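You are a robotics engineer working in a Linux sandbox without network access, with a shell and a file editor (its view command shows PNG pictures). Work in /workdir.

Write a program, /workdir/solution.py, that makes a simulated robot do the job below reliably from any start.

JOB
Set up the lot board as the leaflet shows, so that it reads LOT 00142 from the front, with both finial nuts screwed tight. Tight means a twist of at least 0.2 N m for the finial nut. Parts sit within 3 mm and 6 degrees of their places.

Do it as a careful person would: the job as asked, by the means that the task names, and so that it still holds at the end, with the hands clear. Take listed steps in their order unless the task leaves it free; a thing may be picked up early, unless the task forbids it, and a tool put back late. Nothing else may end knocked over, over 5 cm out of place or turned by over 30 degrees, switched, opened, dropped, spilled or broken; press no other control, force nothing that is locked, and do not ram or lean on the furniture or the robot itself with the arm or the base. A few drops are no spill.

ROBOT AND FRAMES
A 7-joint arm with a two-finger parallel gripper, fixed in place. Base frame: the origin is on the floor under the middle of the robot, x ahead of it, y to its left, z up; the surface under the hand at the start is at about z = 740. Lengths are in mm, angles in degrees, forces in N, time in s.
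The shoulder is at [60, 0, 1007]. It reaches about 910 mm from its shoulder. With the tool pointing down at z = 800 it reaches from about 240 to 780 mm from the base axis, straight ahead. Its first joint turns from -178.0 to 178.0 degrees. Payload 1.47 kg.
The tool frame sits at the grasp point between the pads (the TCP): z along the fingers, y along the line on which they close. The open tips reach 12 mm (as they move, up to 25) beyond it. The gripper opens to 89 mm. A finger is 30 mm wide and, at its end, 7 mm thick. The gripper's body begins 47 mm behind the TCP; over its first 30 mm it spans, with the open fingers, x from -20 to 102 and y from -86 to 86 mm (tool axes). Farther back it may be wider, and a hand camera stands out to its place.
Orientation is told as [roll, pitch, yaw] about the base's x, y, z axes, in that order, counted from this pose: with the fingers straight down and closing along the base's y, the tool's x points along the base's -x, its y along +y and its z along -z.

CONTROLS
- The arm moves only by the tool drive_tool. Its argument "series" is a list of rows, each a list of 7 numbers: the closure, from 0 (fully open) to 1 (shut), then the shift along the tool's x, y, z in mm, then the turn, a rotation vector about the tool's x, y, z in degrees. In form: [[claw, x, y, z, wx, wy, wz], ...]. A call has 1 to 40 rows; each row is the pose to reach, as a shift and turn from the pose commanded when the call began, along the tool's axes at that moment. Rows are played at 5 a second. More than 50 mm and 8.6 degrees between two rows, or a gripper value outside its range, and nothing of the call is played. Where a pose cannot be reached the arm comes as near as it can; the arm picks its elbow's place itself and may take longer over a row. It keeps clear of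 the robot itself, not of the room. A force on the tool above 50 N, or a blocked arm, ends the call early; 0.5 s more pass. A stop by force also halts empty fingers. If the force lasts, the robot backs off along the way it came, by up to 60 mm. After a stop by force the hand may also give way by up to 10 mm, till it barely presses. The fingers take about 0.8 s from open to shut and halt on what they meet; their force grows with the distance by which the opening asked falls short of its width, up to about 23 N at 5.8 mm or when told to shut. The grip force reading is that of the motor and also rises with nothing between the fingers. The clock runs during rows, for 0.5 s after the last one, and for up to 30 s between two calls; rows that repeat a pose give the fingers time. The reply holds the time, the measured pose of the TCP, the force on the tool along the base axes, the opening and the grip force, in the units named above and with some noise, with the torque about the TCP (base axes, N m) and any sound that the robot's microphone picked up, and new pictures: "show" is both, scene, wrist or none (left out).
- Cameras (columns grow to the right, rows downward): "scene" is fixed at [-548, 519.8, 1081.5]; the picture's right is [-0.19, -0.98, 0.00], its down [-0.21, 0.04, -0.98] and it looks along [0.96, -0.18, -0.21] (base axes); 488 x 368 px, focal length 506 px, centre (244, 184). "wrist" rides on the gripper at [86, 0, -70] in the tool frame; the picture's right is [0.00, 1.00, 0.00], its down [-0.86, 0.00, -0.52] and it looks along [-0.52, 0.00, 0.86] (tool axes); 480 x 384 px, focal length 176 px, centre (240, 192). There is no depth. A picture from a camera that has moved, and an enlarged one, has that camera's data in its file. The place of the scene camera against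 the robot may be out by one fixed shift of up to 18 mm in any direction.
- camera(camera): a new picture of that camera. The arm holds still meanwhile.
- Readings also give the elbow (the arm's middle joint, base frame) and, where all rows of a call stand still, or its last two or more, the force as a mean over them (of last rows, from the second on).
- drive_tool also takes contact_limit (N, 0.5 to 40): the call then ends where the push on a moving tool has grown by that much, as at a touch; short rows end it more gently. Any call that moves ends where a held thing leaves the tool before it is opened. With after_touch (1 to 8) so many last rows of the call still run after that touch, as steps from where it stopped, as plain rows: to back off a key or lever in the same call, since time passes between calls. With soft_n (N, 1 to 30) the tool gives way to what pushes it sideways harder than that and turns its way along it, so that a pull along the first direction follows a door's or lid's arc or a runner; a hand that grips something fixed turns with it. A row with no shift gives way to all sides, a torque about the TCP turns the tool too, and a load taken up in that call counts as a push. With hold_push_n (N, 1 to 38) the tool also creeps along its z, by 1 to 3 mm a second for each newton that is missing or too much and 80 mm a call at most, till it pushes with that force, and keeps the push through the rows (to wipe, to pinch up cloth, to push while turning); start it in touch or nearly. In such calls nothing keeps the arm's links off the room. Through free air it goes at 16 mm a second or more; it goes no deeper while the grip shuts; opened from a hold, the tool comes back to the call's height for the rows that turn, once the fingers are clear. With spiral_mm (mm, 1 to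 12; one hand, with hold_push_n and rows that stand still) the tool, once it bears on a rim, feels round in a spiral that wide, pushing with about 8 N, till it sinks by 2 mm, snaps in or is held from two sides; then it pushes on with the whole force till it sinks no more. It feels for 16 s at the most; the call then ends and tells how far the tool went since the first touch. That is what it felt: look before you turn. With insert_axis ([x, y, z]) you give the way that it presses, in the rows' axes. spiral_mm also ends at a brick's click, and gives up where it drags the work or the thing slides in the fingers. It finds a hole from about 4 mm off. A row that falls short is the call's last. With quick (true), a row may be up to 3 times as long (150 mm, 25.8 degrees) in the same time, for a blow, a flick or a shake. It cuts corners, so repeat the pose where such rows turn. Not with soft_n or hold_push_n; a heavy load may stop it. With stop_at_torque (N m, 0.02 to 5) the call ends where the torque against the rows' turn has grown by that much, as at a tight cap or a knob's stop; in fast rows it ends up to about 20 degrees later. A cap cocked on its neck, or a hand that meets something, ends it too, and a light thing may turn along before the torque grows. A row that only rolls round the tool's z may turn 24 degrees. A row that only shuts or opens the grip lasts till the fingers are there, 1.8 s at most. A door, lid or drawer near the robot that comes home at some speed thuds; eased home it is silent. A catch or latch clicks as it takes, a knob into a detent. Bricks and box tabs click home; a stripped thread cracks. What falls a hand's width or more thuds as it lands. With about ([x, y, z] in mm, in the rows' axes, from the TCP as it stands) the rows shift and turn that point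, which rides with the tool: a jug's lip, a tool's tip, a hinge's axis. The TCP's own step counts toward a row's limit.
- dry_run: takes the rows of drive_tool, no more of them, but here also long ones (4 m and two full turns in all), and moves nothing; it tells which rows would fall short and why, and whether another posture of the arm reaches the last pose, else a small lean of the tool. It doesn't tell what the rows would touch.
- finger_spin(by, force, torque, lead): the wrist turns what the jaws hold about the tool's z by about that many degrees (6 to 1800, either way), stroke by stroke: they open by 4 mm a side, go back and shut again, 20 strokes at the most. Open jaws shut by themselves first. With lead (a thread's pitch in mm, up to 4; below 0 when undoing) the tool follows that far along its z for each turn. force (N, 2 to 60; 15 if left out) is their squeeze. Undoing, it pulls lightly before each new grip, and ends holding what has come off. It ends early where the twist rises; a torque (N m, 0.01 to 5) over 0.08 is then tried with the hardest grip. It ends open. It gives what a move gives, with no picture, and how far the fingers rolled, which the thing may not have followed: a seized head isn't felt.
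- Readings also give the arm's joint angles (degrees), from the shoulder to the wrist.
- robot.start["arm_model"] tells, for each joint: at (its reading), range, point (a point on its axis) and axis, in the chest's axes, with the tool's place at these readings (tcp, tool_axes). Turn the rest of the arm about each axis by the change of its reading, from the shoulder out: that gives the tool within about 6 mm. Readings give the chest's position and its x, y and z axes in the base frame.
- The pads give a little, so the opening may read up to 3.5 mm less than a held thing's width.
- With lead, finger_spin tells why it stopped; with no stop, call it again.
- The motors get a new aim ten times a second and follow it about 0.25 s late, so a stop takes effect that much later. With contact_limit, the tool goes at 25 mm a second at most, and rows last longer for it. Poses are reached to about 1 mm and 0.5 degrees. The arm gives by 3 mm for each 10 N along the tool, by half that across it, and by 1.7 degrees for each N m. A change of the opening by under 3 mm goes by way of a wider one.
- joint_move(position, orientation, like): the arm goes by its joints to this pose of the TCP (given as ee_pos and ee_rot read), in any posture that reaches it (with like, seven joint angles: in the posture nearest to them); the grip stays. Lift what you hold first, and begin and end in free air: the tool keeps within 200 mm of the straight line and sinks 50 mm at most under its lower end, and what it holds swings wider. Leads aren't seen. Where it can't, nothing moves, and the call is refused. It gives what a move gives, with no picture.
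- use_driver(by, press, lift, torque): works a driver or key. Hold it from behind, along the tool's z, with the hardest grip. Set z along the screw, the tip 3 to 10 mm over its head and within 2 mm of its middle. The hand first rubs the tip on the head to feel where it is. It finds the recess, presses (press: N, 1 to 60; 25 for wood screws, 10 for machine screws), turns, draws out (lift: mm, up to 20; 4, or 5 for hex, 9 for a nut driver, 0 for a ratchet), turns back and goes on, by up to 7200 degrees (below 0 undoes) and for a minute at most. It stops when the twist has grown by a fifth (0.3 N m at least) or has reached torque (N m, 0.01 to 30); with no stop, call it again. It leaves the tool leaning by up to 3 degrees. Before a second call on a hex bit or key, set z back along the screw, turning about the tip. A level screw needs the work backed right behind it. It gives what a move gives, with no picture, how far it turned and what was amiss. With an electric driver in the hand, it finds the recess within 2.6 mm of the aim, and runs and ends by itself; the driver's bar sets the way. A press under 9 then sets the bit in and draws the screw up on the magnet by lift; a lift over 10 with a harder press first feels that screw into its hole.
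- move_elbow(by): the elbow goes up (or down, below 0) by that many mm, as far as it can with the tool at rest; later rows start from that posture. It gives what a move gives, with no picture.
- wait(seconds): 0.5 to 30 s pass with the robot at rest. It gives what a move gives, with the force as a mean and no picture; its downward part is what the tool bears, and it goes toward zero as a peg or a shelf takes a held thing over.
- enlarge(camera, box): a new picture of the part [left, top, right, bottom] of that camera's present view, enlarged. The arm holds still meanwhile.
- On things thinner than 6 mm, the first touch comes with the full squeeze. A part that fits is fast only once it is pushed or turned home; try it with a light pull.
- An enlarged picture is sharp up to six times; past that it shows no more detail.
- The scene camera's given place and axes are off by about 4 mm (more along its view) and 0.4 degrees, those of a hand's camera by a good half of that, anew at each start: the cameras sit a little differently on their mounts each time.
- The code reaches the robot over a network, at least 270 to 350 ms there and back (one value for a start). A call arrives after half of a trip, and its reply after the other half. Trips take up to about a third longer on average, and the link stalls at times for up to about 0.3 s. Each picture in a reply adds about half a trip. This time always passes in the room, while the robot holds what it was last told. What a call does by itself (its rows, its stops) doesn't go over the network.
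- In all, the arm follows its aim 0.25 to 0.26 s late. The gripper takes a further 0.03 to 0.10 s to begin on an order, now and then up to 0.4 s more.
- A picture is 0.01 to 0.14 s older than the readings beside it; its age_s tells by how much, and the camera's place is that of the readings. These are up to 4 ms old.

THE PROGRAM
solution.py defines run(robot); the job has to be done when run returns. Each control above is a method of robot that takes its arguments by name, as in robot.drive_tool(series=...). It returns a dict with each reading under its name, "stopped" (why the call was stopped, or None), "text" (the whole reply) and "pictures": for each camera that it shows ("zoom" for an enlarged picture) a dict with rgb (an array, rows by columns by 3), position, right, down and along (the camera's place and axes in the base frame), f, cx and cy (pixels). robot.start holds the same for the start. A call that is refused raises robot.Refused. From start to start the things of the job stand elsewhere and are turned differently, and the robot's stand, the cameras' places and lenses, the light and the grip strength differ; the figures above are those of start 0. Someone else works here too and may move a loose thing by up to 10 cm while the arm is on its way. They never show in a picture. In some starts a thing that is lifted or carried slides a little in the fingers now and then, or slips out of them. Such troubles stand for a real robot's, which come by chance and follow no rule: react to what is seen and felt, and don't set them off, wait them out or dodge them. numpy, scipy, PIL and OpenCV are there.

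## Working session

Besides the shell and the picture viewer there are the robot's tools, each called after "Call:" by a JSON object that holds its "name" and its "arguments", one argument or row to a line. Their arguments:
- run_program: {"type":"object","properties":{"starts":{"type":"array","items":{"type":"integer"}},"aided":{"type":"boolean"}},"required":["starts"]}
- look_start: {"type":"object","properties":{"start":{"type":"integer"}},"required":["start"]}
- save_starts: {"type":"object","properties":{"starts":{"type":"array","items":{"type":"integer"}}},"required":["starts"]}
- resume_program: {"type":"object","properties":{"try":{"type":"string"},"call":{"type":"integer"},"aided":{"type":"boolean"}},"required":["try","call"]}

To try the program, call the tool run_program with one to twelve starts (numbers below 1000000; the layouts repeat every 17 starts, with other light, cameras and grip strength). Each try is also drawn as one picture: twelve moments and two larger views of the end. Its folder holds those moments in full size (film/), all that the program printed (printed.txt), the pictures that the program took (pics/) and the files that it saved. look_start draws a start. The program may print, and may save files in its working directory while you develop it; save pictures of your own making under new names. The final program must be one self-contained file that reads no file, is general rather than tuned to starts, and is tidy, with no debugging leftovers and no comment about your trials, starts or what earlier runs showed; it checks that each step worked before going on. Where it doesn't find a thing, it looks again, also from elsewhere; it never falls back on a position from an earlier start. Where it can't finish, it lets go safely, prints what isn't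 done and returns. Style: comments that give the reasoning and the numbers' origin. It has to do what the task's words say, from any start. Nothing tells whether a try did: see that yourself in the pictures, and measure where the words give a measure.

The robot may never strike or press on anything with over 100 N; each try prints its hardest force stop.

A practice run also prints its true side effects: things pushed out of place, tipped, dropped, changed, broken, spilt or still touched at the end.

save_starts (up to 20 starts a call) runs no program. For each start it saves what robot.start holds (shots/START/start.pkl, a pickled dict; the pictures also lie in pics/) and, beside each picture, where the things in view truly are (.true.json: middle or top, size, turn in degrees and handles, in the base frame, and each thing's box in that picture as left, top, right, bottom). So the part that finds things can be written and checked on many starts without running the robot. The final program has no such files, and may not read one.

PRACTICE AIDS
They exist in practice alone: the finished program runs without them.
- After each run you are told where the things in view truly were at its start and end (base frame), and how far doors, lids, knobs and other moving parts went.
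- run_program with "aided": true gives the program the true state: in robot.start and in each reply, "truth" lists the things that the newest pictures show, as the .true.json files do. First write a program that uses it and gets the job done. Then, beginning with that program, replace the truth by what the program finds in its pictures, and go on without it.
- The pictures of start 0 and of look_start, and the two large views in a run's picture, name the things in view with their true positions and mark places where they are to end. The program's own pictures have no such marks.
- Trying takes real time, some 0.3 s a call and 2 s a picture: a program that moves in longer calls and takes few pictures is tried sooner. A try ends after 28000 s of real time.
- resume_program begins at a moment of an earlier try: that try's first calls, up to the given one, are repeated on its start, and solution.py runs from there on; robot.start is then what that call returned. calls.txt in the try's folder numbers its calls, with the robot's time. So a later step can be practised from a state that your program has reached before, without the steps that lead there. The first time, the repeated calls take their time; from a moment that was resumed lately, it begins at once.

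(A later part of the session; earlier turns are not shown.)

```bash
cd /workdir && sed -n 1,520p dev/p3_job.py
```

```text
# ---------------------------------------------------------------- the job
ABOVE = TABLE + 210       # TCP height at which the fingertips clear the finished board by 25 mm
PITCH, THREAD = 1.25, 7.3   # the M8 stud's pitch, and how far the nut screws down it
TWIST = 0.3               # N m; half as much again as the job asks
NUT_GRIP = 27.5           # TCP over the nut's underside
SIGHT_RANGE = 275.0       # camera over what it measures: 0.26 mm a pixel, with the hand clear of all
INKED = 0.35              # log brightness by which a digit's strokes are darker than its tile, at least
LOOK_LEAN = 18.0          # puts what is right under the camera well above the fingers in its picture


class Part:
    """A loose part: how it looks, how it is gripped, and where it is."""

    def __init__(self, name, material, shape, thickness, grips, T):
        self.name, self.material, self.shape = name, material, shape
        self.bounds = np.array([shape.hull.min(0) - 1, shape.hull.max(0) + 1])
        self.thickness = thickness
        self.grips = grips          # possible tool poses in the part's own frame, while it stands
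        self.T = T
        self.in_hand = None         # its pose in the tool frame, once it has been gripped
        self.lost = False           # it is no longer known to stand at T
        self.look_error = 0.0       # how much too high it shows in the present grip


def pinch(height, yaw, lean, thickness, x=0.0):
    """A grip whose fingertips, 30 mm wide, have their lowest corner at this height."""
    return (pose(yaw=yaw) @ hand((x, 0, height + 15 * abs(np.sin(np.radians(lean)))), 0, lean)
            @ shift(z=-tip_reach(thickness)))


def tile_part(digit, T):
    # The deepest grip ends 10 mm over the holder's rails and is the firmest; the others keep
    # the hand higher where it must. Leaning along the tile gains reach; leaning the other
    # way, 7 mm off the middle, gains 16 mm of room from a wall.
    grips = [pinch(TILE_H - depth, yaw, lean, TILE_T, off - depth / 2 * np.sin(np.radians(lean)))
             for depth in (44, 32, 20) for lean, off in ((0, 0), (12, 0), (20, 0), (-5, -7)) for yaw in (0, 180)]
    return Part(f"tile {digit}", digit, TILE, TILE_T, grips, T)


def bar_part(T):
    # Upright over its middle the pads cover 26 of its 28 mm; leaning keeps the hand off other things.
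    grips = [pinch(2, yaw, lean, BAR_T) for lean in (0, 15, -15) for yaw in (0, 180)]
    return Part("header bar", "dark wood", BAR, BAR_T, grips, T)


def nut_part(T):
    # The pads take the drum, with their lowest corner 3 mm over its underside. Leaning
    # keeps the hand off the frame where a nut stands close to it.
    grips = [pinch(3, yaw, lean, NUT_D) for lean in (0, -15) for yaw in range(0, 360, 15)]
    return Part("finial nut", "brass", NUT, NUT_D, grips, T)


def missing(part):
    part.lost = True
    return part


# For a part that has fallen over: the widths by which it can be held along its axes, and the
# ways to set it down with what each costs: standing, lying face up, lying face down. A nut
# rights itself from up to 40 degrees, so it may be let go on the rim of its drum.
WIDTHS = {TILE: {0: TILE_W, 1: TILE_T, 2: TILE_H}, NUT: {0: NUT_D}}
RESTS = {TILE: [(0, np.eye(4)), (100, pose((0, -36, 3), roll=-90)), (130, pose((0, 36, 3), roll=90))],
         NUT: [(0, np.eye(4)), (10, pose((0, 0, 4.5), roll=-20)), (100, pose((0, -17, 13), roll=-90))]}


def fingertips(T, opening):
    """The outer corners of the fingertips, allowing for 5 mm of travel."""
    return apply(T, lattice([-15, 15], np.array([-1, 1]) * (opening / 2 + 12), [tip_reach(opening)]))


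def over_table(T, opening):
    """Whether the hand leans no further than the arm can follow, and its body clears the table."""
    body = hand_hull(opening)
    return T[2, 2] < -0.47 and apply(T, body[body[:, 2] < 0])[:, 2].min() > TABLE + 6


def side_grips(shape, T):
    """Grips on a part that lies anyhow, as (tool pose, width, square mm under each pad)."""
    core = apply(T, CORES[shape])
    centre = core.mean(0)
    lows = np.unique(np.maximum(TABLE + 1.2, [centre[2] - 12, core[:, 2].max() - 16]))   # fingertip heights
    for axis, width in WIDTHS[shape].items():
        if abs(T[2, axis]) > 0.4:
            continue
        for y in (T[:3, axis], -T[:3, axis]):
            square = pose(centre, np.degrees(np.arctan2(-y[0], y[1])), roll=np.degrees(np.arcsin(y[2])))
            for along, lean, low in lattice(np.arange(-18, 19, 6), np.arange(-60, 61, 15), lows):
                grip = square @ hand((along, 0, 0), 0, lean) @ shift(z=-tip_reach(width))
                sink = fingertips(grip, width)[:, 2].min() - low
                grip = shift(*-sink * square[:3, 2] / square[2, 2]) @ grip
                x, _, z = apply(inv(grip), core).T
                area = np.sum((abs(x) < 15) & (z < tip_reach(width))) / width
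                if area > 15 and over_table(grip, width + 16):
                    yield grip, width, area


def rolling(side, yaw, width, height):
    """Tool poses that roll the bar over a lower edge: gripping, letting go, and drawing away.

    On its wider face it topples at 52 degrees. At 55, the lower finger still fits
    between it and the table, if it holds only the top 10 mm.
    """
    grip, edge = pinch(height - 10, yaw, 0, width), shift(y=-side * width / 2)
    tipped = edge @ pose(roll=55 * side) @ inv(edge) @ grip
    return grip, tipped, shift(0, -45 * side, 6) @ tipped


def same_place(A, B):
    """Within what the job allows: 3 mm and 6 degrees."""
    return gap(A, B) < 3 and np.linalg.norm(six_of(inv(A) @ B)[3:]) < 6


def between(left, right):
    """The pose on the table midway between two points, with x from the first to the second."""
    return pose((*(left + right)[:2] / 2, TABLE), np.degrees(np.arctan2(*(right - left)[1::-1])))


class Job:
    def __init__(self, robot):
        self.robot, self.arm = robot, Arm(robot)
        self.arm.learn_camera()
        self.frame = self.leaflet = self.bar = self.table_edge = None
        self.nuts, self.holders, self.walls = [], [], []
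        self.tile = self.nut = None     # the ones being set
        self.filled, self.bar_on = set(), False
        self.holders_lost = False
        self.blocked = []               # hand poses at which something was in the way

    # ------------------------------------------------------------ keeping clear
    def obstacles(self, skip=()):
        """Poses and boxes. skip holds parts, "frame" or "holders"."""
        things = [(shift(*SHOULDER, TABLE), box(70, 70, (0, 330)))]       # the robot's own column
        things += [(T, box(2000, (0, 500), 2000)) for T in self.walls]
        if self.frame is not None and "frame" not in skip:
            things += [(self.frame, part) for part in (
                box(165, 48, (0, 14)), box(156, 19, (0, 26)), box(156, 11, (0, POST_TOP + BAR_H * self.bar_on)))]
            things += [(self.frame, box((x - 13, x + 13), 13, (0, STUD_TOP + 21 * self.bar_on)))
                       for x in (-STUD_X, STUD_X)]
        for T, places, tiles in self.holders * ("holders" not in skip):
            things.append((T, box(holder_length(places) / 2, 25, (0, HOLDER_TOP))))
            things += [(T, tile_box(x, HOLDER_FLOOR)) for _, x in tiles]
        things += [(part.T, part.bounds) for part in [self.bar, *self.nuts]
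                   if part and not part.lost and part not in skip and part is not self.arm.load]
        if self.leaflet is not None:
            things.append((self.leaflet @ pose(roll=-SHEET_LEAN), box(SHEET_W / 2, (0, 90), (0, SHEET_H))))
        return things

    def clearance(self, points, skip=()):
        least = 100.0
        for T, (low, high) in self.obstacles(skip):
            local = apply(inv(T), points)
            least = min(least, np.linalg.norm(local - np.clip(local, low, high), axis=1).min())
        return least

    def strain(self, T, opening, skip=(), wanted=30):
        """How bad a hand pose is: near to other things, or near to an end of the arm's range."""
        room = self.clearance(apply(T, hand_hull(opening)), skip)
        roll, far = abs(wrist_roll(T)), stretch(at_height(T, max(T[2, 3], ABOVE - 40)))
        return (max(0, wanted - room) ** 2 / 3 + max(0, roll - 140) ** 2 / 6 + roll / 90
                + max(0, far - 612, 270 - stretch(T)) ** 2 / 10)

    def safe_height(self, T):
        """The TCP height at which hand and load, even if it slides, clear all on the table."""
        load = self.arm.load
        if not load:
            return ABOVE
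        lowest = apply(T @ load.in_hand, corners(load.bounds))[:, 2].min()
        return max(ABOVE, T[2, 3] - lowest + TABLE + STUD_TOP + 21 * self.bar_on + 35)

    def travel(self, goal):
        """Up, round, and to the goal or the safe height over it, whichever is higher."""
        arm = self.arm
        # Joints 1 and 3 creep against each other from move to move, till one is at its end.
        first, _, third = arm.reply["joint angles"][:3]
        if abs(first) > 170 or (not arm.load and max(abs(first - polar(arm.T)[1]), abs(third)) > 70):
            note('stand up', arm.reply["joint angles"], stretch(arm.T))
            self.stand_up(476, 1080)        # there they are in line, and turn back with the hand at rest
        if arm.T[2, 3] < self.safe_height(arm.T) - 5:
            arm.free_line(at_height(arm.T, self.safe_height(arm.T)))
        goal = at_height(goal, max(goal[2, 3], self.safe_height(goal)))
        hull = hand_hull(arm.opening)
        if arm.load:
            hull = np.vstack([hull, apply(arm.load.in_hand, np.linspace(*arm.load.bounds, 20)),
                              apply(arm.load.in_hand, corners(arm.load.bounds))])
        paths = [arm.swing_path(goal, inset) for inset in (0, 50, 100, 150)]
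        rooms = [np.array([self.clearance(apply(T, hull), ["frame"]) for T in path]) for path in paths]
        best = np.argmin([np.mean(np.maximum(0, 40 - room) ** 2) + k for k, room in enumerate(rooms)])
        if rooms[best].min() <= 0:
            raise Trouble("there is no clear way for the hand")
        if arm.follow(paths[best]):
            raise Trouble(f"a move was stopped: {arm.reply['stopped']}")

    def look_down(self, spots, points=None, yaw=None, height=303.0, lean=LOOK_LEAN):
        """Brings the camera over one of the spots, in the easiest pose that shows the points."""
        arm, points = self.arm, spots if points is None else points

        def cost(T):
            turn = wrist_roll(T) - wrist_roll(arm.T) if yaw is None else 6 * wrap(yaw_of(T) - yaw)
            return (self.strain(T, arm.opening, ["frame"], 55) + 40 * (1 - arm.would_show(T, points))
                    + abs(turn) / 30)

        self.travel(min((hand((*spot[:2], TABLE + height), (yaw or 0) + turn, lean) @ shift(*-CAMERA_ON_HAND)
                         for spot in spots for turn in range(0, 360, 15)), key=cost))

    # ------------------------------------------------------------ finding things
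    def survey_view(self, bearing, radius=300.0, z=1170.0):
        """A picture outwards over the table. At this radius the hand stays near the robot."""
        options = [hand(from_polar(r, bearing, z), bearing + 180, 26) for r in radius - np.arange(0, 100, 20)]
        self.travel(min(options, key=lambda T: self.strain(T, FULL_OPENING, wanted=40) - polar(T)[0] / 20))
        return self.arm.look()

    def stand_up(self, radius, z):
        """Goes up to this radius and height, and into the elbow-up posture that wrist_roll assumes."""
        arm = self.arm
        bearing = polar(arm.T)[1]
        if self.frame is not None:      # keep off the walls
            bearing = np.clip(bearing, *polar(self.frame)[1] + np.array([-15, 15]))
        place = from_polar(radius, bearing, z)
        try:
            arm.free_line(at_height(arm.T, z))
        except Trouble:         # with joint 1 at its end, the way across is the only one
            if arm.T[2, 3] < self.safe_height(arm.T) - 20:
                raise
        arm.free_line(shift(*(place - arm.T[:3, 3])) @ arm.T)
        posture = np.array([bearing, (radius - 476) / 6, 0, 105, 0, 90, 0])

        def take(like):
            return arm.ask(self.robot.joint_move, position=place.tolist(), like=like.tolist(),
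                           orientation=[0, 0, wrap(bearing + 180)])
        try:
            take(posture)
        except Trouble:         # too far for one move
            take((posture + arm.reply["joint angles"]) / 2)
            take(posture)

    def sweep(self):
        """Looks round until the frame shows; returns the views by their bearing."""
        optics, first = self.arm.optics, polar(self.arm.T)[1]
        views, bearing = {}, first
        for _ in range(8):
            view = views[bearing] = self.survey_view(bearing)
            optics.tint = table_tint(np.vstack([v.colour[::4, ::4].reshape(-1, 3) for v in views.values()]))
            self.frame = find_frame(Plan([view], from_polar(450, bearing, 0), 400), frame_shape())
            if self.frame is not None:
                return views
            # Go on at the side that shows more dark wood, but in the end try both.
            ends = min(views), max(views)
            wood = [share([views[end]], lattice([0], [0], [0]) + [
                from_polar(r, end + side * a, TABLE) for r in range(280, 700, 10) for a in range(0, 40)],
                "dark wood") for end, side in zip(ends, (-1, 1))]
            right = (wood[0] > wood[1] and ends[0] > first - 80) or ends[1] > first + 80
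            bearing = ends[0] - 30 if right else ends[1] + 30
        raise GiveUp("the lot board frame isn't to be seen")

    def survey(self):
        """Finds all the things. Where one is missing, looks further round and from elsewhere."""
        self.stand_up(300, 1170)
        seen = self.sweep()
        middle = polar(self.frame)[1]
        views = [view for bearing, view in seen.items() if abs(bearing - middle) < 65]
        ring = apply(self.frame, lattice(np.arange(-200, 201, 5), [-90, -70, 70, 90], [0]))
        colours = np.vstack([view.sample(view.project(ring[view.shows(ring)])[0][None])[0]
                             for view in views if view.shows(ring).any()])
        self.arm.optics.tint = table_tint(colours)
        for offsets, radius, z in (((-35, 0, 35), 300, 1170), ((-55, -18, 18, 55), 340, 1200)):
            wanted = [middle + d for d in offsets
                      if radius != 300 or min(abs(middle + d - b) for b in seen) > 10]
            views += [self.survey_view(b, radius, z)
                      for b in sorted(wanted, reverse=polar(self.arm.T)[1] > middle)]
            plan = Plan(views, from_polar(400, middle, 0), 560)
            frame = find_frame(Plan(views, self.frame[:2, 3], 280), frame_shape())   # one view may show only part
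            self.frame = self.frame if frame is None else frame
            plan.take(self.frame, 165, 48)
            self.leaflet = find_leaflet(plan)
            if self.leaflet is not None:
                plan.take(self.leaflet, SHEET_W / 2 + 5, (5, 200))
                for view in views:
                    view.screens.append((self.leaflet @ pose(roll=-SHEET_LEAN) @ shift(z=-5),
                                         [box(SHEET_W / 2 + 12, (0, 1), (0, SHEET_H + 20))]))
            bar, nuts, self.holders = find_bar(plan), find_nuts(plan), find_holders(plan)
            self.bar = missing(bar_part(self.frame)) if bar is None else bar_part(bar)
            self.nuts = [nut_part(T) for T in nuts] + [missing(nut_part(self.frame)) for _ in range(2 - len(nuts))]
            ends = [apply(T, lattice([-1, 1], [0], [0]) * holder_length(n) / 2) for T, n, _ in self.holders]
            self.table_edge = find_table_edge(plan)
            self.walls = find_walls(plan, self.table_edge,
                                    np.vstack([apply(self.frame, corners(box(165, 48, 0))), *ends]))
            if bar is not None and len(nuts) == len(self.holders) == 2 and self.leaflet is not None:
                break
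        note('survey', len(views), 'frame', tell(self.frame), 'bar', tell(self.bar.T), 'nuts', *[tell(T) for T in nuts], 'leaflet', tell(self.leaflet))
        note('walls', *[(round(yaw_of(w), 1), round(-inv(w)[1, 3])) for w in self.walls])
        note('holders', *[(tell(T).round().tolist(), p, [(d, int(x)) for d, x in tiles]) for T, p, tiles in self.holders])
        if len(self.holders) < 2:
            raise Trouble("a tile holder isn't to be seen")

    def plan_round(self, T, turn):
        """Fresh pictures of the place round a thing, from a side that changes with each turn."""
        bearing = polar(T)[1]
        offsets, radius, z = (((-12, 12), 320, 1170), ((-30, 0, 30), 340, 1200), ((-45, -15, 15, 45), 290, 1130))[turn]
        plan = Plan([self.survey_view(bearing + d, radius, z) for d in offsets], T[:2, 3], 330 + 100 * turn)
        if self.leaflet is not None:
            plan.take(self.leaflet, SHEET_W / 2 + 5, (5, 400))
        return plan

    def search(self, name, T, finder):
        """Looks for a thing that isn't where it was, up to three times."""
        for turn in range(3):
            found = finder(self.plan_round(T, turn))
            if found is not None:
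                note('found again', name)
                return found
        raise GiveUp(f"the {name} isn't to be seen")

    def board(self):
        return frame_shape(self.filled, self.bar_on)

    def calibrate(self):
        """Sees the frame from both ends, two heights and two leans, which gives the camera's error too."""
        optics, views = self.arm.optics, []
        for turn, x, height, lean in ((0, -70, 290, 0), (0, 70, 390, 32), (180, 70, 390, 0), (180, -70, 310, 32)):
            self.look_down(apply(self.frame, [(x, 0, 0)]), None, yaw_of(self.frame) + turn, height, lean)
            views.append(self.arm.look(apply(self.frame, corners(box(165, 48, (0, 70)))), 15))
            views.append(self.arm.look(apply(self.frame, corners(box((x - 35, x + 35), 45, (20, 72)))), 10))
        fits = []
        for start in lattice([-3, 3], np.arange(-10.5, 11, 3), [0]):     # its long edges lie 3 mm apart
            optics.mount = np.zeros(6)
            fits.append((*fit(views, self.board(), self.frame @ shift(*start), reaches=(8, 5, 4, 3, 2, 1.5, 1),
                              calibrate=True), optics.mount))
        T, support, optics.mount = max(fits, key=lambda result: result[1])
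        note('calibrate', 0, tell(T), support, optics.mount, front_brass(views, T), sum(f[1] > support - 0.03 for f in fits))
        # The right fit has a support of 0.7 or more, and brass where the strips are. The task
        # puts the camera's error at a few mm and tenths of a degree.
        if support < 0.6 or front_brass(views, T) < 0.25 or np.abs(optics.mount[3:]).max() > 0.9:
            optics.mount = np.zeros(6)
            self.find_frame_again()
            raise Trouble("the frame wasn't where it had been seen")
        self.frame = T

    def find_frame_again(self):
        T = self.search("frame", self.frame, lambda plan: find_frame(plan, self.board()))
        # Tiles and bar hide the brass that tells its front, which then is the side that it was.
        turned = self.filled and abs(wrap(yaw_of(T) - yaw_of(self.frame))) > 90
        self.frame = T @ ABOUT_TURN if turned else T

    def check_frame(self, area, slack=0.0):
        """Measures the frame from where the hand is; tells whether it is still about there.

        A pose that is known better than this look can tell is kept, up to a slack in mm.
        """
        views = [self.arm.look(apply(self.frame, corners(part)), 8) for part in (box(165, 48, (0, 90)), area)]
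        T, support = fit(views, self.board(), self.frame, reaches=(3, 2, 1.5, 1))
        if support < 0.65:
            T, support = fit_near(views, self.board(), self.frame, ON_TABLE, (6, 4, 2, 1.5, 1), (-6, 0, 6), (-6, 0, 6))
        note('  frame', tell(T), support, six_of(inv(self.frame) @ T)[[0, 1, 5]])
        if support > 0.5 and gap(T, self.frame) + 2.5 * abs(wrap(yaw_of(T) - yaw_of(self.frame))) > slack:
            self.frame = T
        return support > 0.5

    def sight(self, centre_of, T, yaw):
        """A stud's or a hole's place, seen from straight above, where its height does no harm.

        Things that must meet are seen from the same distance and with the hand turned as it will be
        for gripping or placing, so the camera's errors cancel. None if the thing doesn't show.
        """
        self.look_down([T[:3, 3]], None, yaw, T[2, 3] - TABLE + SIGHT_RANGE)
        found = centre_of(self.arm.look([T[:3, 3]], 15), T)
        note('  sight', centre_of.__name__, None if found is None else apply(inv(T), found)[:2])
        return found

    def sight_stud(self, x, yaw):
        for _ in range(2):
            stud = self.sight(stud_centre, self.frame @ shift(x, 0, STUD_TOP), yaw)
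            if stud is not None:
                return stud
            if not self.check_frame(box((x - 50, x + 50), 50, (0, POST_TOP))):
                self.find_frame_again()
        raise Trouble("a stud can't be made out")

    # ------------------------------------------------------------ picking and placing
    def was_blocked(self, goal):
        misses = [six_of(inv(T) @ goal) for T in self.blocked]
        return any(np.linalg.norm(miss[:3]) < 15 and np.linalg.norm(miss[3:]) < 35 for miss in misses)

    def choose_grip(self, part, place=None):
        opening, height = part.thickness + 16, part.T[2, 3] - TABLE
        grips, skip = part.grips, [part]
        if part.shape is TILE and height > SLOT_FLOOR - 3:
            skip.append("frame")
            grips = [grip for grip in grips if fingertips(grip, TILE_T)[:, 2].min() + height > SLOT_MOUTH]
        elif part.shape is TILE and height > 3:
            skip.append("holders")

        def cost(grip):
            total = self.strain(part.T @ grip, opening, skip) + 100 * self.was_blocked(part.T @ grip)
            if place is not None:
                total += self.strain(place @ grip, opening, [part, "frame"])
            # Upright, deep and in the middle, if it can be.
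            return total + 60 * (1 + grip[2, 2]) + 2 * grip[2, 3] + 3 * np.hypot(*grip[:2, 3])
        grip = min(grips, key=cost)
        note('  grip', part.name, grip[2, 3], grip[2, 2], cost(grip) - 2 * grip[2, 3], self.clearance(apply(part.T @ grip, hand_hull(opening)), skip), 'roll', wrist_roll(part.T @ grip), None if place is None else wrist_roll(place @ grip))
        return grip

    def views_of(self, part):
        views = [self.arm.look(apply(part.T, corners(part.bounds)), 15)]
        if part.shape is BAR:
            holes = apply(part.T, lattice([-STUD_X, STUD_X], [0], [BAR_H]))
            views += [self.arm.look([hole], 26) for hole in holes[views[0].shows(holes)]]
        if part.shape is TILE:
            views[0].screens += [(T, holder_shape(places, [x for _, x in tiles]).boxes)
                                 for T, places, tiles in self.holders] + [(self.frame, self.board().boxes)]
        return views

    def lose(self, part, why):
        part.lost = True
        raise Trouble(f"the {part.name} {why}")

    def stands_near(self, part):
        """Fits the part, from a place that is good to some 10 mm, in pictures from above."""
        views = self.views_of(part)
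        T, support = fit_near(views, part.shape, part.T, ON_TABLE if part.shape is BAR else UPRIGHT,
                              (5, 3, 2, 1), (0, -7, 7), (0, -5, 5))
        top = {TILE: lattice(np.arange(-17, 18, 2), [-1, 1], [TILE_H]),
               BAR: lattice(np.arange(-130, 131, 4), [-8, 8], [BAR_H]),
               NUT: lattice([-6, 0, 6], [-6, 0, 6], [25])}[part.shape]
        colour = share(views, apply(T, top), part.material)
        note('  measure', part.name, tell(T), support, colour, six_of(inv(part.T) @ T)[[0, 1, 5]], 'true', true_off(self.arm, T, part))
        if support < (0.48 if part.shape is BAR else 0.55) or colour < 0.3:      # wood shows its edges less
            return False
        part.T = T
        return True

    def pick(self, part, grip):
        """Measures a standing part and takes it."""
        arm, yaw = self.arm, yaw_of(part.T @ grip)
        if part.shape is BAR:
            holes = [self.sight(hole_centre, part.T @ shift(x, 0, BAR_H), yaw) for x in (-STUD_X, STUD_X)]
            if any(hole is None for hole in holes) or abs(np.linalg.norm(holes[0] - holes[1]) - 2 * STUD_X) > 3:
                self.lose(part, "isn't where it was")
            note('  holes', np.linalg.norm(holes[0] - holes[1]), six_of(inv(part.T) @ between(*holes))[[0, 1, 5]], 'true', true_off(arm, between(*holes), part))
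            part.T = between(*holes)
        else:
            self.look_down([part.T[:3, 3]], apply(part.T, corners(part.bounds)), yaw)
            if not self.stands_near(part):
                self.lose(part, "isn't where it was")
        self.approach(part, part.T @ grip, part.thickness)
        # A last look with the fingertips just over the part, in case it has been moved.
        T, support = fit(self.views_of(part), part.shape, part.T, UPRIGHT, (3, 2, 1))
        note('  last look', support, six_of(inv(part.T) @ T)[:2])
        if support < 0.45 or gap(T, part.T) > 2.5:
            self.lose(part, "has moved")
        self.grasp(part, part.T @ grip, part.thickness)

    def approach(self, part, goal, width):
        """Brings the fingers, open by 8 mm on each side, to 40 mm over a grip."""
        self.arm.open_to(width + 16)
        self.travel(goal)
        if self.arm.line(raised(goal, 40), 10, contact_limit=5):
            self.blocked.append(goal)
            self.lose(part, "has something in the way over it")

    def grasp(self, part, goal, width):
        arm = self.arm
        arm.settle(raised(goal, 38), within=1.0)
        if arm.line(goal, 5, contact_limit=4) and arm.T[2, 3] > goal[2, 3] + 2:
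            self.blocked.append(goal)
            self.lose(part, "was in the fingers' way")
        arm.settle(goal)
        arm.open_to(0)
        note('  gripped', arm.opening, six_of(inv(goal) @ arm.T), arm.reply['wrist_force'])
        if abs(arm.opening - width + 1) > 3:
            arm.open_to(width + 16)
            self.lose(part, "wasn't between the fingers")
        # The pads centre and square the part across themselves; the rest stays as it stood.
        off = six_of(inv(arm.T) @ goal) * [1, 0, 1, 0, 1, 0]
        part.in_hand, arm.load, arm.held_at = nudge(off) @ inv(goal) @ part.T, part, arm.opening
        if part.shape is NUT:       # it can't have slid yet, so what shows is the look's error
            part.look_error = self.seen_height() or 0.0
        arm.free_line(raised(arm.T, 30), 6)

    def seen_height(self):
        """How far over its known place in the fingers the load shows; None if it doesn't show."""
        arm, part = self.arm, self.arm.load
        T = arm.T @ part.in_hand
        if part.shape is BAR:
            views = [arm.picture((160, 0, 320, 128))]       # the stretch under the camera
        else:
            views = [arm.look(apply(T, corners(part.bounds) - [0, 0, 6]), 12)]
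        views[0].screens.pop()
        slid, support = fit(views, part.shape, T, SLIDING, (3, 2, 1))
        far, far_support = fit_near(views, part.shape, T, SLIDING, (3, 2, 1), zs=(-4, -8, -12, -16))
        note('  held', part.name, six_of(inv(T) @ slid)[2], support, 'far', six_of(inv(T) @ far)[2], far_support, arm.opening, 'true', true_off(arm, T, part))
        if far_support > support + 0.15:        # print and shadows have edges too
            slid, support = far, far_support
        return (inv(T) @ slid)[2, 3] if support > 0.5 else None

    def measure_held(self):
        """Allows for the load's sliding down in the fingers."""
        part, seen = self.arm.load, self.seen_height()
        # A look is off by up to 2.5 mm, but repeats to 1 mm within one grip.
        if seen is not None and seen - part.look_error < (-1.5 if part.shape is NUT else -3):
            part.in_hand = part.in_hand @ shift(z=seen - part.look_error)

    def carry(self, spot, area, slack=0.0):
        """Carries the load over its spot on the frame, measuring frame and load on the way."""
        arm = self.arm
        # The bar would hide the frame, so it first stops a little short of it.
        near = np.sign(apply(inv(self.frame), (*SHOULDER, 0))[1])
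        aside = shift(y=45 * near if arm.load.shape is BAR else 0)
        self.travel(self.frame @ aside @ spot @ inv(arm.load.in_hand))
        if not self.check_frame(area, slack):
            self.find_frame_again()
            raise Trouble("the frame wasn't where it had been seen")
        if arm.load.shape is not TILE:
            self.measure_held()
        note('  true', true_off(arm, arm.T @ arm.load.in_hand, arm.load))
        self.travel(self.frame @ spot @ inv(arm.load.in_hand))

    def height_over(self, place):
        return (self.arm.T @ self.arm.load.in_hand)[2, 3] - place[2, 3]
```

```bash
cd /workdir && sed -n 520,860p dev/p3_job.py
```

```text
    def lower(self, place, top, keys, to=-6.0):
        """Lowers the load onto its place, which it first meets at the height top.

        keys are the points of the load that must be in line. Returns the height left.
        """
        arm = self.arm
        goal = place @ inv(arm.load.in_hand)
        touched = arm.line(raised(goal, top + 14), 10, contact_limit=5)     # if so, it hangs lower
        above = at_height(goal, arm.T[2, 3] + 6) if touched else raised(goal, top + 12)
        arm.settle(above, apply(arm.load.in_hand, keys), 0.4)
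        note('  aim', touched, (apply(arm.T @ arm.load.in_hand, keys) - apply(place, keys))[:, :2])
        arm.ease(raised(goal, to))
        note('  lowered', self.height_over(place), (apply(arm.T @ arm.load.in_hand, keys) - apply(place, keys))[:, :2], arm.reply['wrist_force'], arm.reply['ft_torque'])
        return self.height_over(place)

    def release(self, opening):
        self.arm.load = None
        self.arm.open_to(opening)
        self.arm.free_line(raised(self.arm.T, 40), 10)

    def put_back(self):
        """Sets the load down where it was picked up."""
        part = self.arm.load
        self.travel(part.T @ inv(part.in_hand))
        self.lower(part.T, HOLDER_TOP, [(0, 0, 0)])
        self.release(self.arm.held_at + 16)

    def press_home(self, top):
        """Presses lightly on a part's top with the shut fingers; returns how far it stands too high."""
        arm = self.arm
        touch = hand(top[:3, 3] + [0, 0, tip_reach(0)], yaw_of(arm.T))
        if np.linalg.norm((touch - arm.T)[:2, 3]) > 40:
            touch = min((touch @ pose(yaw=turn) for turn in range(0, 360, 30)),
                        key=lambda T: self.strain(T, 0, ["frame"]))
            self.travel(touch)
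        arm.open_to(0)
        if not arm.line(raised(touch, 12), 10, contact_limit=5):
            arm.line(raised(touch, -6), 2, contact_limit=5)
        height = apply(arm.T, (0, 0, tip_reach(0)))[2] - top[2, 3]
        note('  pressed', height, arm.reply['wrist_force'])
        arm.free_line(raised(arm.T, 20))
        return height

    # ------------------------------------------------------------ fallen and moved parts
    def screened(self, view, part):
        """The view without the things that hide the part or could be taken for it."""
        low = 0 if part.shape is BAR else 27        # a small part may lie on the frame's base or a holder
        view.screens += [(T, [low_high]) for T, low_high in self.obstacles([part]) if low_high[1, 2] > low]
        return view

    def hunt(self, part):
        """Looks for a part from above: where it was last, then all over the table."""
        middle, tried = polar(self.frame)[1], []
        grid = [from_polar(r, middle + turn, TABLE) for r in (380, 600) for turn in (-45, -15, 15, 45)]
        area = np.prod(np.sort(np.ptp(part.bounds, axis=0))[1:])        # of its largest side
        for spot in [part.T[:3, 3], *sorted(grid, key=lambda spot: np.linalg.norm(spot - part.T[:3, 3]))]:
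            with suppress(Trouble):
                self.look_down(np.linspace(spot, from_polar(420, middle, TABLE), 8)[:4], [spot], height=400)
                view = self.screened(self.arm.look(), part)
                patches = [patch for patch in find_patches(view, part.material, view.eye(), 300, 2)
                           if 0.1 < 4 * len(patch) / area < 2 and self.on_table(patch.mean(0))]
                note('  patches', *[np.r_[patch.mean(0)[:2], 4 * len(patch)].round() for patch in patches])
                for near in [patch.mean(0) for patch in patches[:3]]:
                    if sum(np.linalg.norm(near - other) < 30 for other in tried) < 2:
                        tried.append(near)
                        if self.examine(part, near):
                            return
        raise Trouble(f"the {part.name} isn't to be seen")

    def on_table(self, point):
        return apply(inv(self.table_edge), point)[1] > 0 and all(apply(inv(T), point)[1] < 40 for T in self.walls)

    def examine(self, part, near):
        """Sees a point from three sides; tells whether the part lies there, and finds how."""
        radius, bearing = polar(shift(*near))
        views, easiest = [], bearing + 180 * (radius > 480)
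        large = part.shape is BAR
        for side in (-100, 0, 100):
            self.look_down([near + pose(yaw=easiest + side + turn)[:3, 0] * 110 for turn in (0, -25, 25)],
                           near + lattice([-1, 0, 1], [-1, 0, 1], [0]) * 150 * large, height=400 if large else 303)
            views.append(self.screened(self.arm.look(None if large else [near], 85), part))
        T = self.measure_fallen_bar(views, near) if large else fit_loose(views, part.shape, part.material, near)
        if T is None:
            return False
        note('  examine', part.name, apply(T, part.bounds.mean(0)), T[2, :3], 'true', true_off(self.arm, T, part))
        if part.shape is NUT:       # it is round, so its x may as well be level
            T = T @ pose(yaw=np.degrees(np.arctan2(T[2, 0], -T[2, 1])))
        part.T = rested(T, part.shape)
        return True

    def measure_fallen_bar(self, views, near):
        """The first views may show only an end, so the whole bar is then seen from both its sides."""
        middle = bar_middle(views, near)
        axis = apply(middle, lattice(np.arange(-160, 161, 40), [0], [0]))
        for side in (-1, 1):
            with suppress(Trouble):
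                self.look_down(apply(middle, lattice([0, -40, 40], [110 * side, 60 * side], [0])), axis)
                views.append(self.screened(self.arm.look(axis, 30), self.bar))
        return fit_loose_bar(views, middle)

    def read_face(self, tile):
        """Turns the tile's pose to match its digit. Face down, which end is its top stays a guess."""
        readings = []
        for T in sorted((tile.T, tile.T @ ABOUT_TURN), key=lambda T: polar(T @ shift(y=-100))[0]):
            if T[2, 1] > 0.4:       # this face is underneath, so it has the digit unless the other has
                readings.append((INKED, T))
            elif all(ink <= INKED for ink, _ in readings):
                points = apply(T, corners(tile.bounds))
                self.look_down(apply(T, lattice([0, -40, 40], [-140, -100], [TILE_H / 2])), points)
                view = self.arm.look(points, 8)
                seen = inv(T) @ fit([view], TILE, T, (0, 2), (2, 1))[0]
                readings += [(stroke_ink(view, T @ seen @ turn, tile.material), T @ turn)
                             for turn in (np.eye(4), END_OVER_END)]
        note('  face', np.array([ink for ink, _ in readings]))
        tile.T = max(readings, key=lambda reading: reading[0])[1]

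    def read_plate(self, bar):
        """Turns the bar's pose to match its letters. Face down, which edge is its top stays a guess.

        Tells whether they showed.
        """
        for T in sorted((bar.T, bar.T @ ABOUT_TURN), key=lambda T: abs(polar(T @ shift(y=-120))[0] - 450)):
            if T[2, 1] > 0.5:
                bar.T = T
                continue
            letters = apply(T, corners(box(22, (-BAR_T / 2, 0), (0, BAR_H))))
            for x in (0, 70):       # from one place they may be hidden, or lost in glare
                with suppress(Trouble):
                    self.look_down(apply(T, lattice([x, -x], [-140, -100], [BAR_H / 2])), letters)
                    upright = letters_upright(self.arm.look(letters, 25), T)
                    if upright is not None:
                        bar.T = T if upright else T @ pose((0, 0, BAR_H), pitch=180)
                        return True
        return False

    def free_spots(self):
        """A few places on the table that have bare table round them."""
        self.look_down([from_polar(400, polar(self.frame)[1], TABLE)], height=420)
        view = self.arm.look()
        plan = Plan([view], view.eye(), 330)
        bare = np.pad(cv2.medianBlur(np.uint8(plan.maps(0, "table")[0] > 0.3), 3), 1)
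        room = CELL * cv2.distanceTransform(bare, cv2.DIST_L2, 5)[1:-1, 1:-1].ravel()
        # A tile that topples reaches 72 mm; the arm is most at ease some 480 mm out.
        score = np.minimum(room, 75) - abs(np.linalg.norm(plan.cells[:, :2] - SHOULDER, axis=1) - 480) / 8
        spots = []
        for _ in range(8):
            spots.append(plan.cells[score.argmax()])
            note('  spot', spots[-1], room[score.argmax()])
            score[np.linalg.norm(plan.cells - spots[-1], axis=1) < 40] = -np.inf
        return spots

    def leaning_strain(self, T, width, part, wanted):
        """A leaning wrist also twists the arm if it comes near the shoulder or far round."""
        return (self.strain(T, width + 16, [part], wanted) + 100 * self.was_blocked(T)
                + (max(0, 380 - stretch(T)) ** 2 / 60 + (wrist_roll(T) / 40) ** 2) * np.hypot(*T[:2, 2]))

    def plan_tip(self, part):
        """For a fallen tile or nut: a grip on its sides, the width, and the pose at which to let go.

        Where the hand has room to lean, it leans over by a right angle, which stands the part
        up. Otherwise it lays the part flat, for a better grip next time.
        """
        plans = []
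        for T in [part.T @ pose(yaw=turn) for turn in range(0, 360, 15 if part.shape is NUT else 360)]:
            for goal, width, area in side_grips(part.shape, T):
                if self.clearance(apply(goal, hand_hull(width + 16)), [part]) < 1:
                    continue
                strain = self.leaning_strain(goal, width, part, 15) + 300 / area + 100 * abs(goal[2, 1])
                for cost, rest in RESTS[part.shape]:
                    end = shift(z=TABLE) @ rest @ inv(T) @ goal
                    drop = max(0, TABLE + 1 - fingertips(end, width)[:, 2].min())
                    if drop < 1 and over_table(raised(end, drop), width + 16):
                        plans.append((strain + cost + 10 * (goal[2, 2] + end[2, 2]),
                                      goal, width, rest[1, 2], raised(end, drop)))
        if not plans:
            raise GiveUp(f"the {part.name} has fallen where it can't be gripped")
        cost, goal, width, lying, end = min(plans, key=lambda plan: plan[0])
        # A part that is laid down needs room for the grip that will stand it up.
        poses = [end] + [hand((0, 0, TABLE + 35), -90 * lying, -30)] * round(abs(lying))
        place = min((pose((*spot[:2], 0), yaw) for spot in self.free_spots() for yaw in range(0, 360, 15)),
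                    key=lambda place: sum(self.leaning_strain(place @ T, width, part, 30) for T in poses))
        note('  tip', cost, width, 'leans', np.degrees(np.arccos(-0.9999 * np.array([goal[2, 2], end[2, 2]]))), 'lying', lying, 'roll', wrist_roll(goal), wrist_roll(place @ end), 'end', tell(place @ end), stretch(place @ end), np.array([self.leaning_strain(place @ T, width, part, 30) for T in poses]))
        return goal, width, place @ end

    def take_fallen(self, part, goal, width):
        try:
            self.approach(part, goal, width)
        except Trouble:
            self.blocked.append(goal)
            raise
        self.grasp(part, goal, width)
        note('  joints', self.arm.reply['joint angles'], 'true', true_off(self.arm, self.arm.T @ part.in_hand, part))

    def touch_down(self, end):
        arm = self.arm
        if not arm.line(raised(end, 8), 10, contact_limit=4):
            arm.settle(raised(end, 6))
            arm.line(raised(end, -3), 1, contact_limit=2.5)
        note('  joints', arm.reply['joint angles'], six_of(inv(end) @ arm.T), arm.opening, arm.reply['wrist_force'])
        arm.load.T = arm.T @ arm.load.in_hand

    def move_fallen(self, part, goal, width, end):
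        self.take_fallen(part, goal, width)
        self.travel(end)
        self.touch_down(end)
        self.release(width + 16)

    def roll_strain(self, place, side, yaw, width, height):
        """How bad a place is for rolling the bar over to one side and gripping it again there."""
        ground = apply(place, lattice(np.arange(-160, 161, 20), [side * width / 2, -side * (width / 2 + height)], [5]))
        poses = [place @ T for T in rolling(side, yaw, width, height)]
        poses.append(place @ shift(y=-side * (width + height) / 2) @ pinch(2, yaw, 0, height))
        room = min(self.clearance(ground, [self.bar]), apply(inv(self.table_edge), ground)[:, 1].min() - 10)
        if room < 5 or any(self.clearance(apply(T, hand_hull(width + 16)), [self.bar]) < 8 for T in poses):
            return np.inf
        return max(0, 20 - room) ** 2 / 5 + max(self.leaning_strain(T, width, self.bar, 25) for T in poses)

    def bar_places(self):
        """Places along the table's near edge, out to the holders' ends, where the hand may lean over that edge."""
        ends = np.vstack([apply(inv(self.table_edge) @ T, lattice([-1, 1], [0], [0]) * holder_length(places) / 2)
                          for T, places, _ in self.holders])[:, 0]
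        return [self.table_edge @ pose((x, y, 0), yaw + about) for about in (0, 180) for x, y, yaw in lattice(
            np.linspace(ends.min() + 130, ends.max() - 130, 13), np.arange(50, 201, 30), np.arange(-45, 46, 15))]

    def right_bar(self, bar, known):
        """Rolls the bar a quarter turn towards upright, or else moves it to where there is room.

        known tells whether its letters have been read; if not, either way round will do.
        """
        arm = self.arm
        turn = max((0, 90, 180, -90), key=lambda turn: (bar.T @ pose(roll=turn))[2, 2])
        width, height = (BAR_H, BAR_T) if turn % 180 else (BAR_T, BAR_H)
        here = bar.T @ pose((0, 0, BAR_H / 2), roll=turn) @ shift(z=-height / 2)       # under its lowest face
        ways = [(side, yaw, width, height) for side in ((turn // 90,) if known and turn != 180 else (-1, 1))
                for yaw in (0, 180)]

        def easiest(place):
            return min((self.roll_strain(place, *way), way) for way in ways)

        place = min(self.bar_places(), key=lambda place: easiest(place)[0])
        if easiest(place)[0] == np.inf:
            raise GiveUp("there is no room to stand the header bar up")
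        note('  right', turn, here[2, 3], easiest(here)[0], easiest(place)[0], tell(place))
        flat = abs(here[2, 3] - TABLE) < 0.1 and here[2, 2] > 0.9999
        if flat and ways[0][0] and easiest(here)[0] < easiest(place)[0] + 60:
            goal, end, out = (here @ T for T in rolling(*easiest(here)[1]))
            self.take_fallen(bar, goal, width)
            arm.free_line(raised(end, 20))
            self.touch_down(end)
            arm.load = None
            arm.open_to(width + 5)      # any wider, the lower finger would press on the table
            arm.free_line(out, 4)
            note('  out', arm.reply['wrist_force'], arm.reply['joint angles'])
            arm.free_line(raised(out, 40))
            return arm.free_line(raised(goal, 80))
        # A shallow grip, and one that leans by 12 degrees, keep the hand further from the frame.
        grips = [pose(roll=roll) @ pinch(low, yaw, 0, width, x) for x in range(-75, 76, 25) for yaw in (0, 180)
                 for low, roll in ((2, 0), (height - 12, 0), (height - 12, -12), (height - 12, 12))]
        grips = [grip for grip in grips if self.clearance(apply(here @ grip, hand_hull(width + 16)), [bar]) > 1]
        if not grips:
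            raise GiveUp("the header bar has fallen where it can't be gripped")
        grip = min(grips, key=lambda grip: sum(self.leaning_strain(T @ grip, width, bar, 15) for T in (here, place))
                   + np.linalg.norm(grip[:3, 3] * [0.5, 1, 2]))
        note('  move', grip[:3, 3], self.clearance(apply(here @ grip, hand_hull(width + 16)), [bar]))
        self.move_fallen(bar, here @ grip, width, place @ grip)

    def stands_at(self, part, T):
        self.look_down([T[:3, 3]])
        was, part.T = part.T, T
        # From above, the frame's own edges and colour could pass for the bar's.
        if not (self.read_plate if part.shape is BAR else self.stands_near)(part):
            part.T = was
        return part.T is not was

    def recover(self, part, seats):
        """Finds a part that has fallen or been moved, and leaves it standing.

        seats are poses into which it may have fallen.
        """
        for _ in range(6):
            self.arm.open_to(FULL_OPENING)
            seated = any(self.stands_at(part, T) for T in seats if np.linalg.norm((T - part.T)[:2, 3]) < 40)
            if not seated:
                self.hunt(part)
            if part.shape is TILE:
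                self.read_face(part)
            known = part.shape is not BAR or self.read_plate(part)
            hull = hand_hull(part.thickness + 16)
            room = max(self.clearance(apply(part.T @ grip, hull), [part]) for grip in part.grips)
            if known and part.T[2, 2] > 0.9999 and (seated or room > 2):
                part.lost = False
                return
            if part.shape is BAR:
                self.right_bar(part, known)
            else:
                self.move_fallen(part, *self.plan_tip(part))
        raise Trouble(f"the {part.name} won't stand")

    # ------------------------------------------------------------ tiles
    def find_tile(self, digit):
        """Looks at the holders from the side until one shows the digit's tile and its face."""
        if self.holders_lost:
            self.find_holders_again()
        order = sorted(range(len(self.holders)), key=lambda k: digit not in dict(self.holders[k][2]))
        for k in order:
            T, places, tiles = self.holders[k]
            near = np.sign(apply(inv(T), (*SHOULDER, 0))[1])
            for side in (130 * near, 90 * near, -90 * near):
                self.look_down(apply(T, lattice([-40, 0, 40], [side], [0])),
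                               apply(T, lattice(np.linspace(-0.5, 0.5, 9) * holder_length(places), [0], [0, 78])))
                view = self.arm.look(apply(T, corners(box(holder_length(places) / 2, 25, (0, 78)))), 12)
                T, support, tiles = fit_holder([view], T, places, [x for _, x in tiles])
                note(' holder', tell(T), support, [(d, int(x)) for d, x in tiles])
                if support < 0.3:
                    self.holders_lost = True
                    raise Trouble("a tile holder isn't where it was")
                self.holders[k] = T, places, tiles
                if digit not in dict(tiles):
                    break
                x = dict(tiles)[digit]
                facing = tile_facing(view, T @ shift(x, 0, HOLDER_FLOOR))
                if facing is not None:
                    tiles.remove((digit, x))
                    return tile_part(digit, facing)
        return None

    def find_holders_again(self):
        for k, (T, places, _) in enumerate(self.holders):
            def finder(plan):
                plan.take(self.frame, 165, 48)
                return next((h for h in find_holders(plan) if h[1] == places), None)
            self.holders[k] = self.search("tile holder", T, finder)
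        self.holders_lost = False

    def seat(self, slot):
        return self.frame @ shift(slot_x(slot), 0, SLOT_FLOOR)

    def fetch_tile(self, slot):
        """Takes the slot's tile from its holder or from where it has got to, unless it is in the slot."""
        digit = NUMBER[slot]
```

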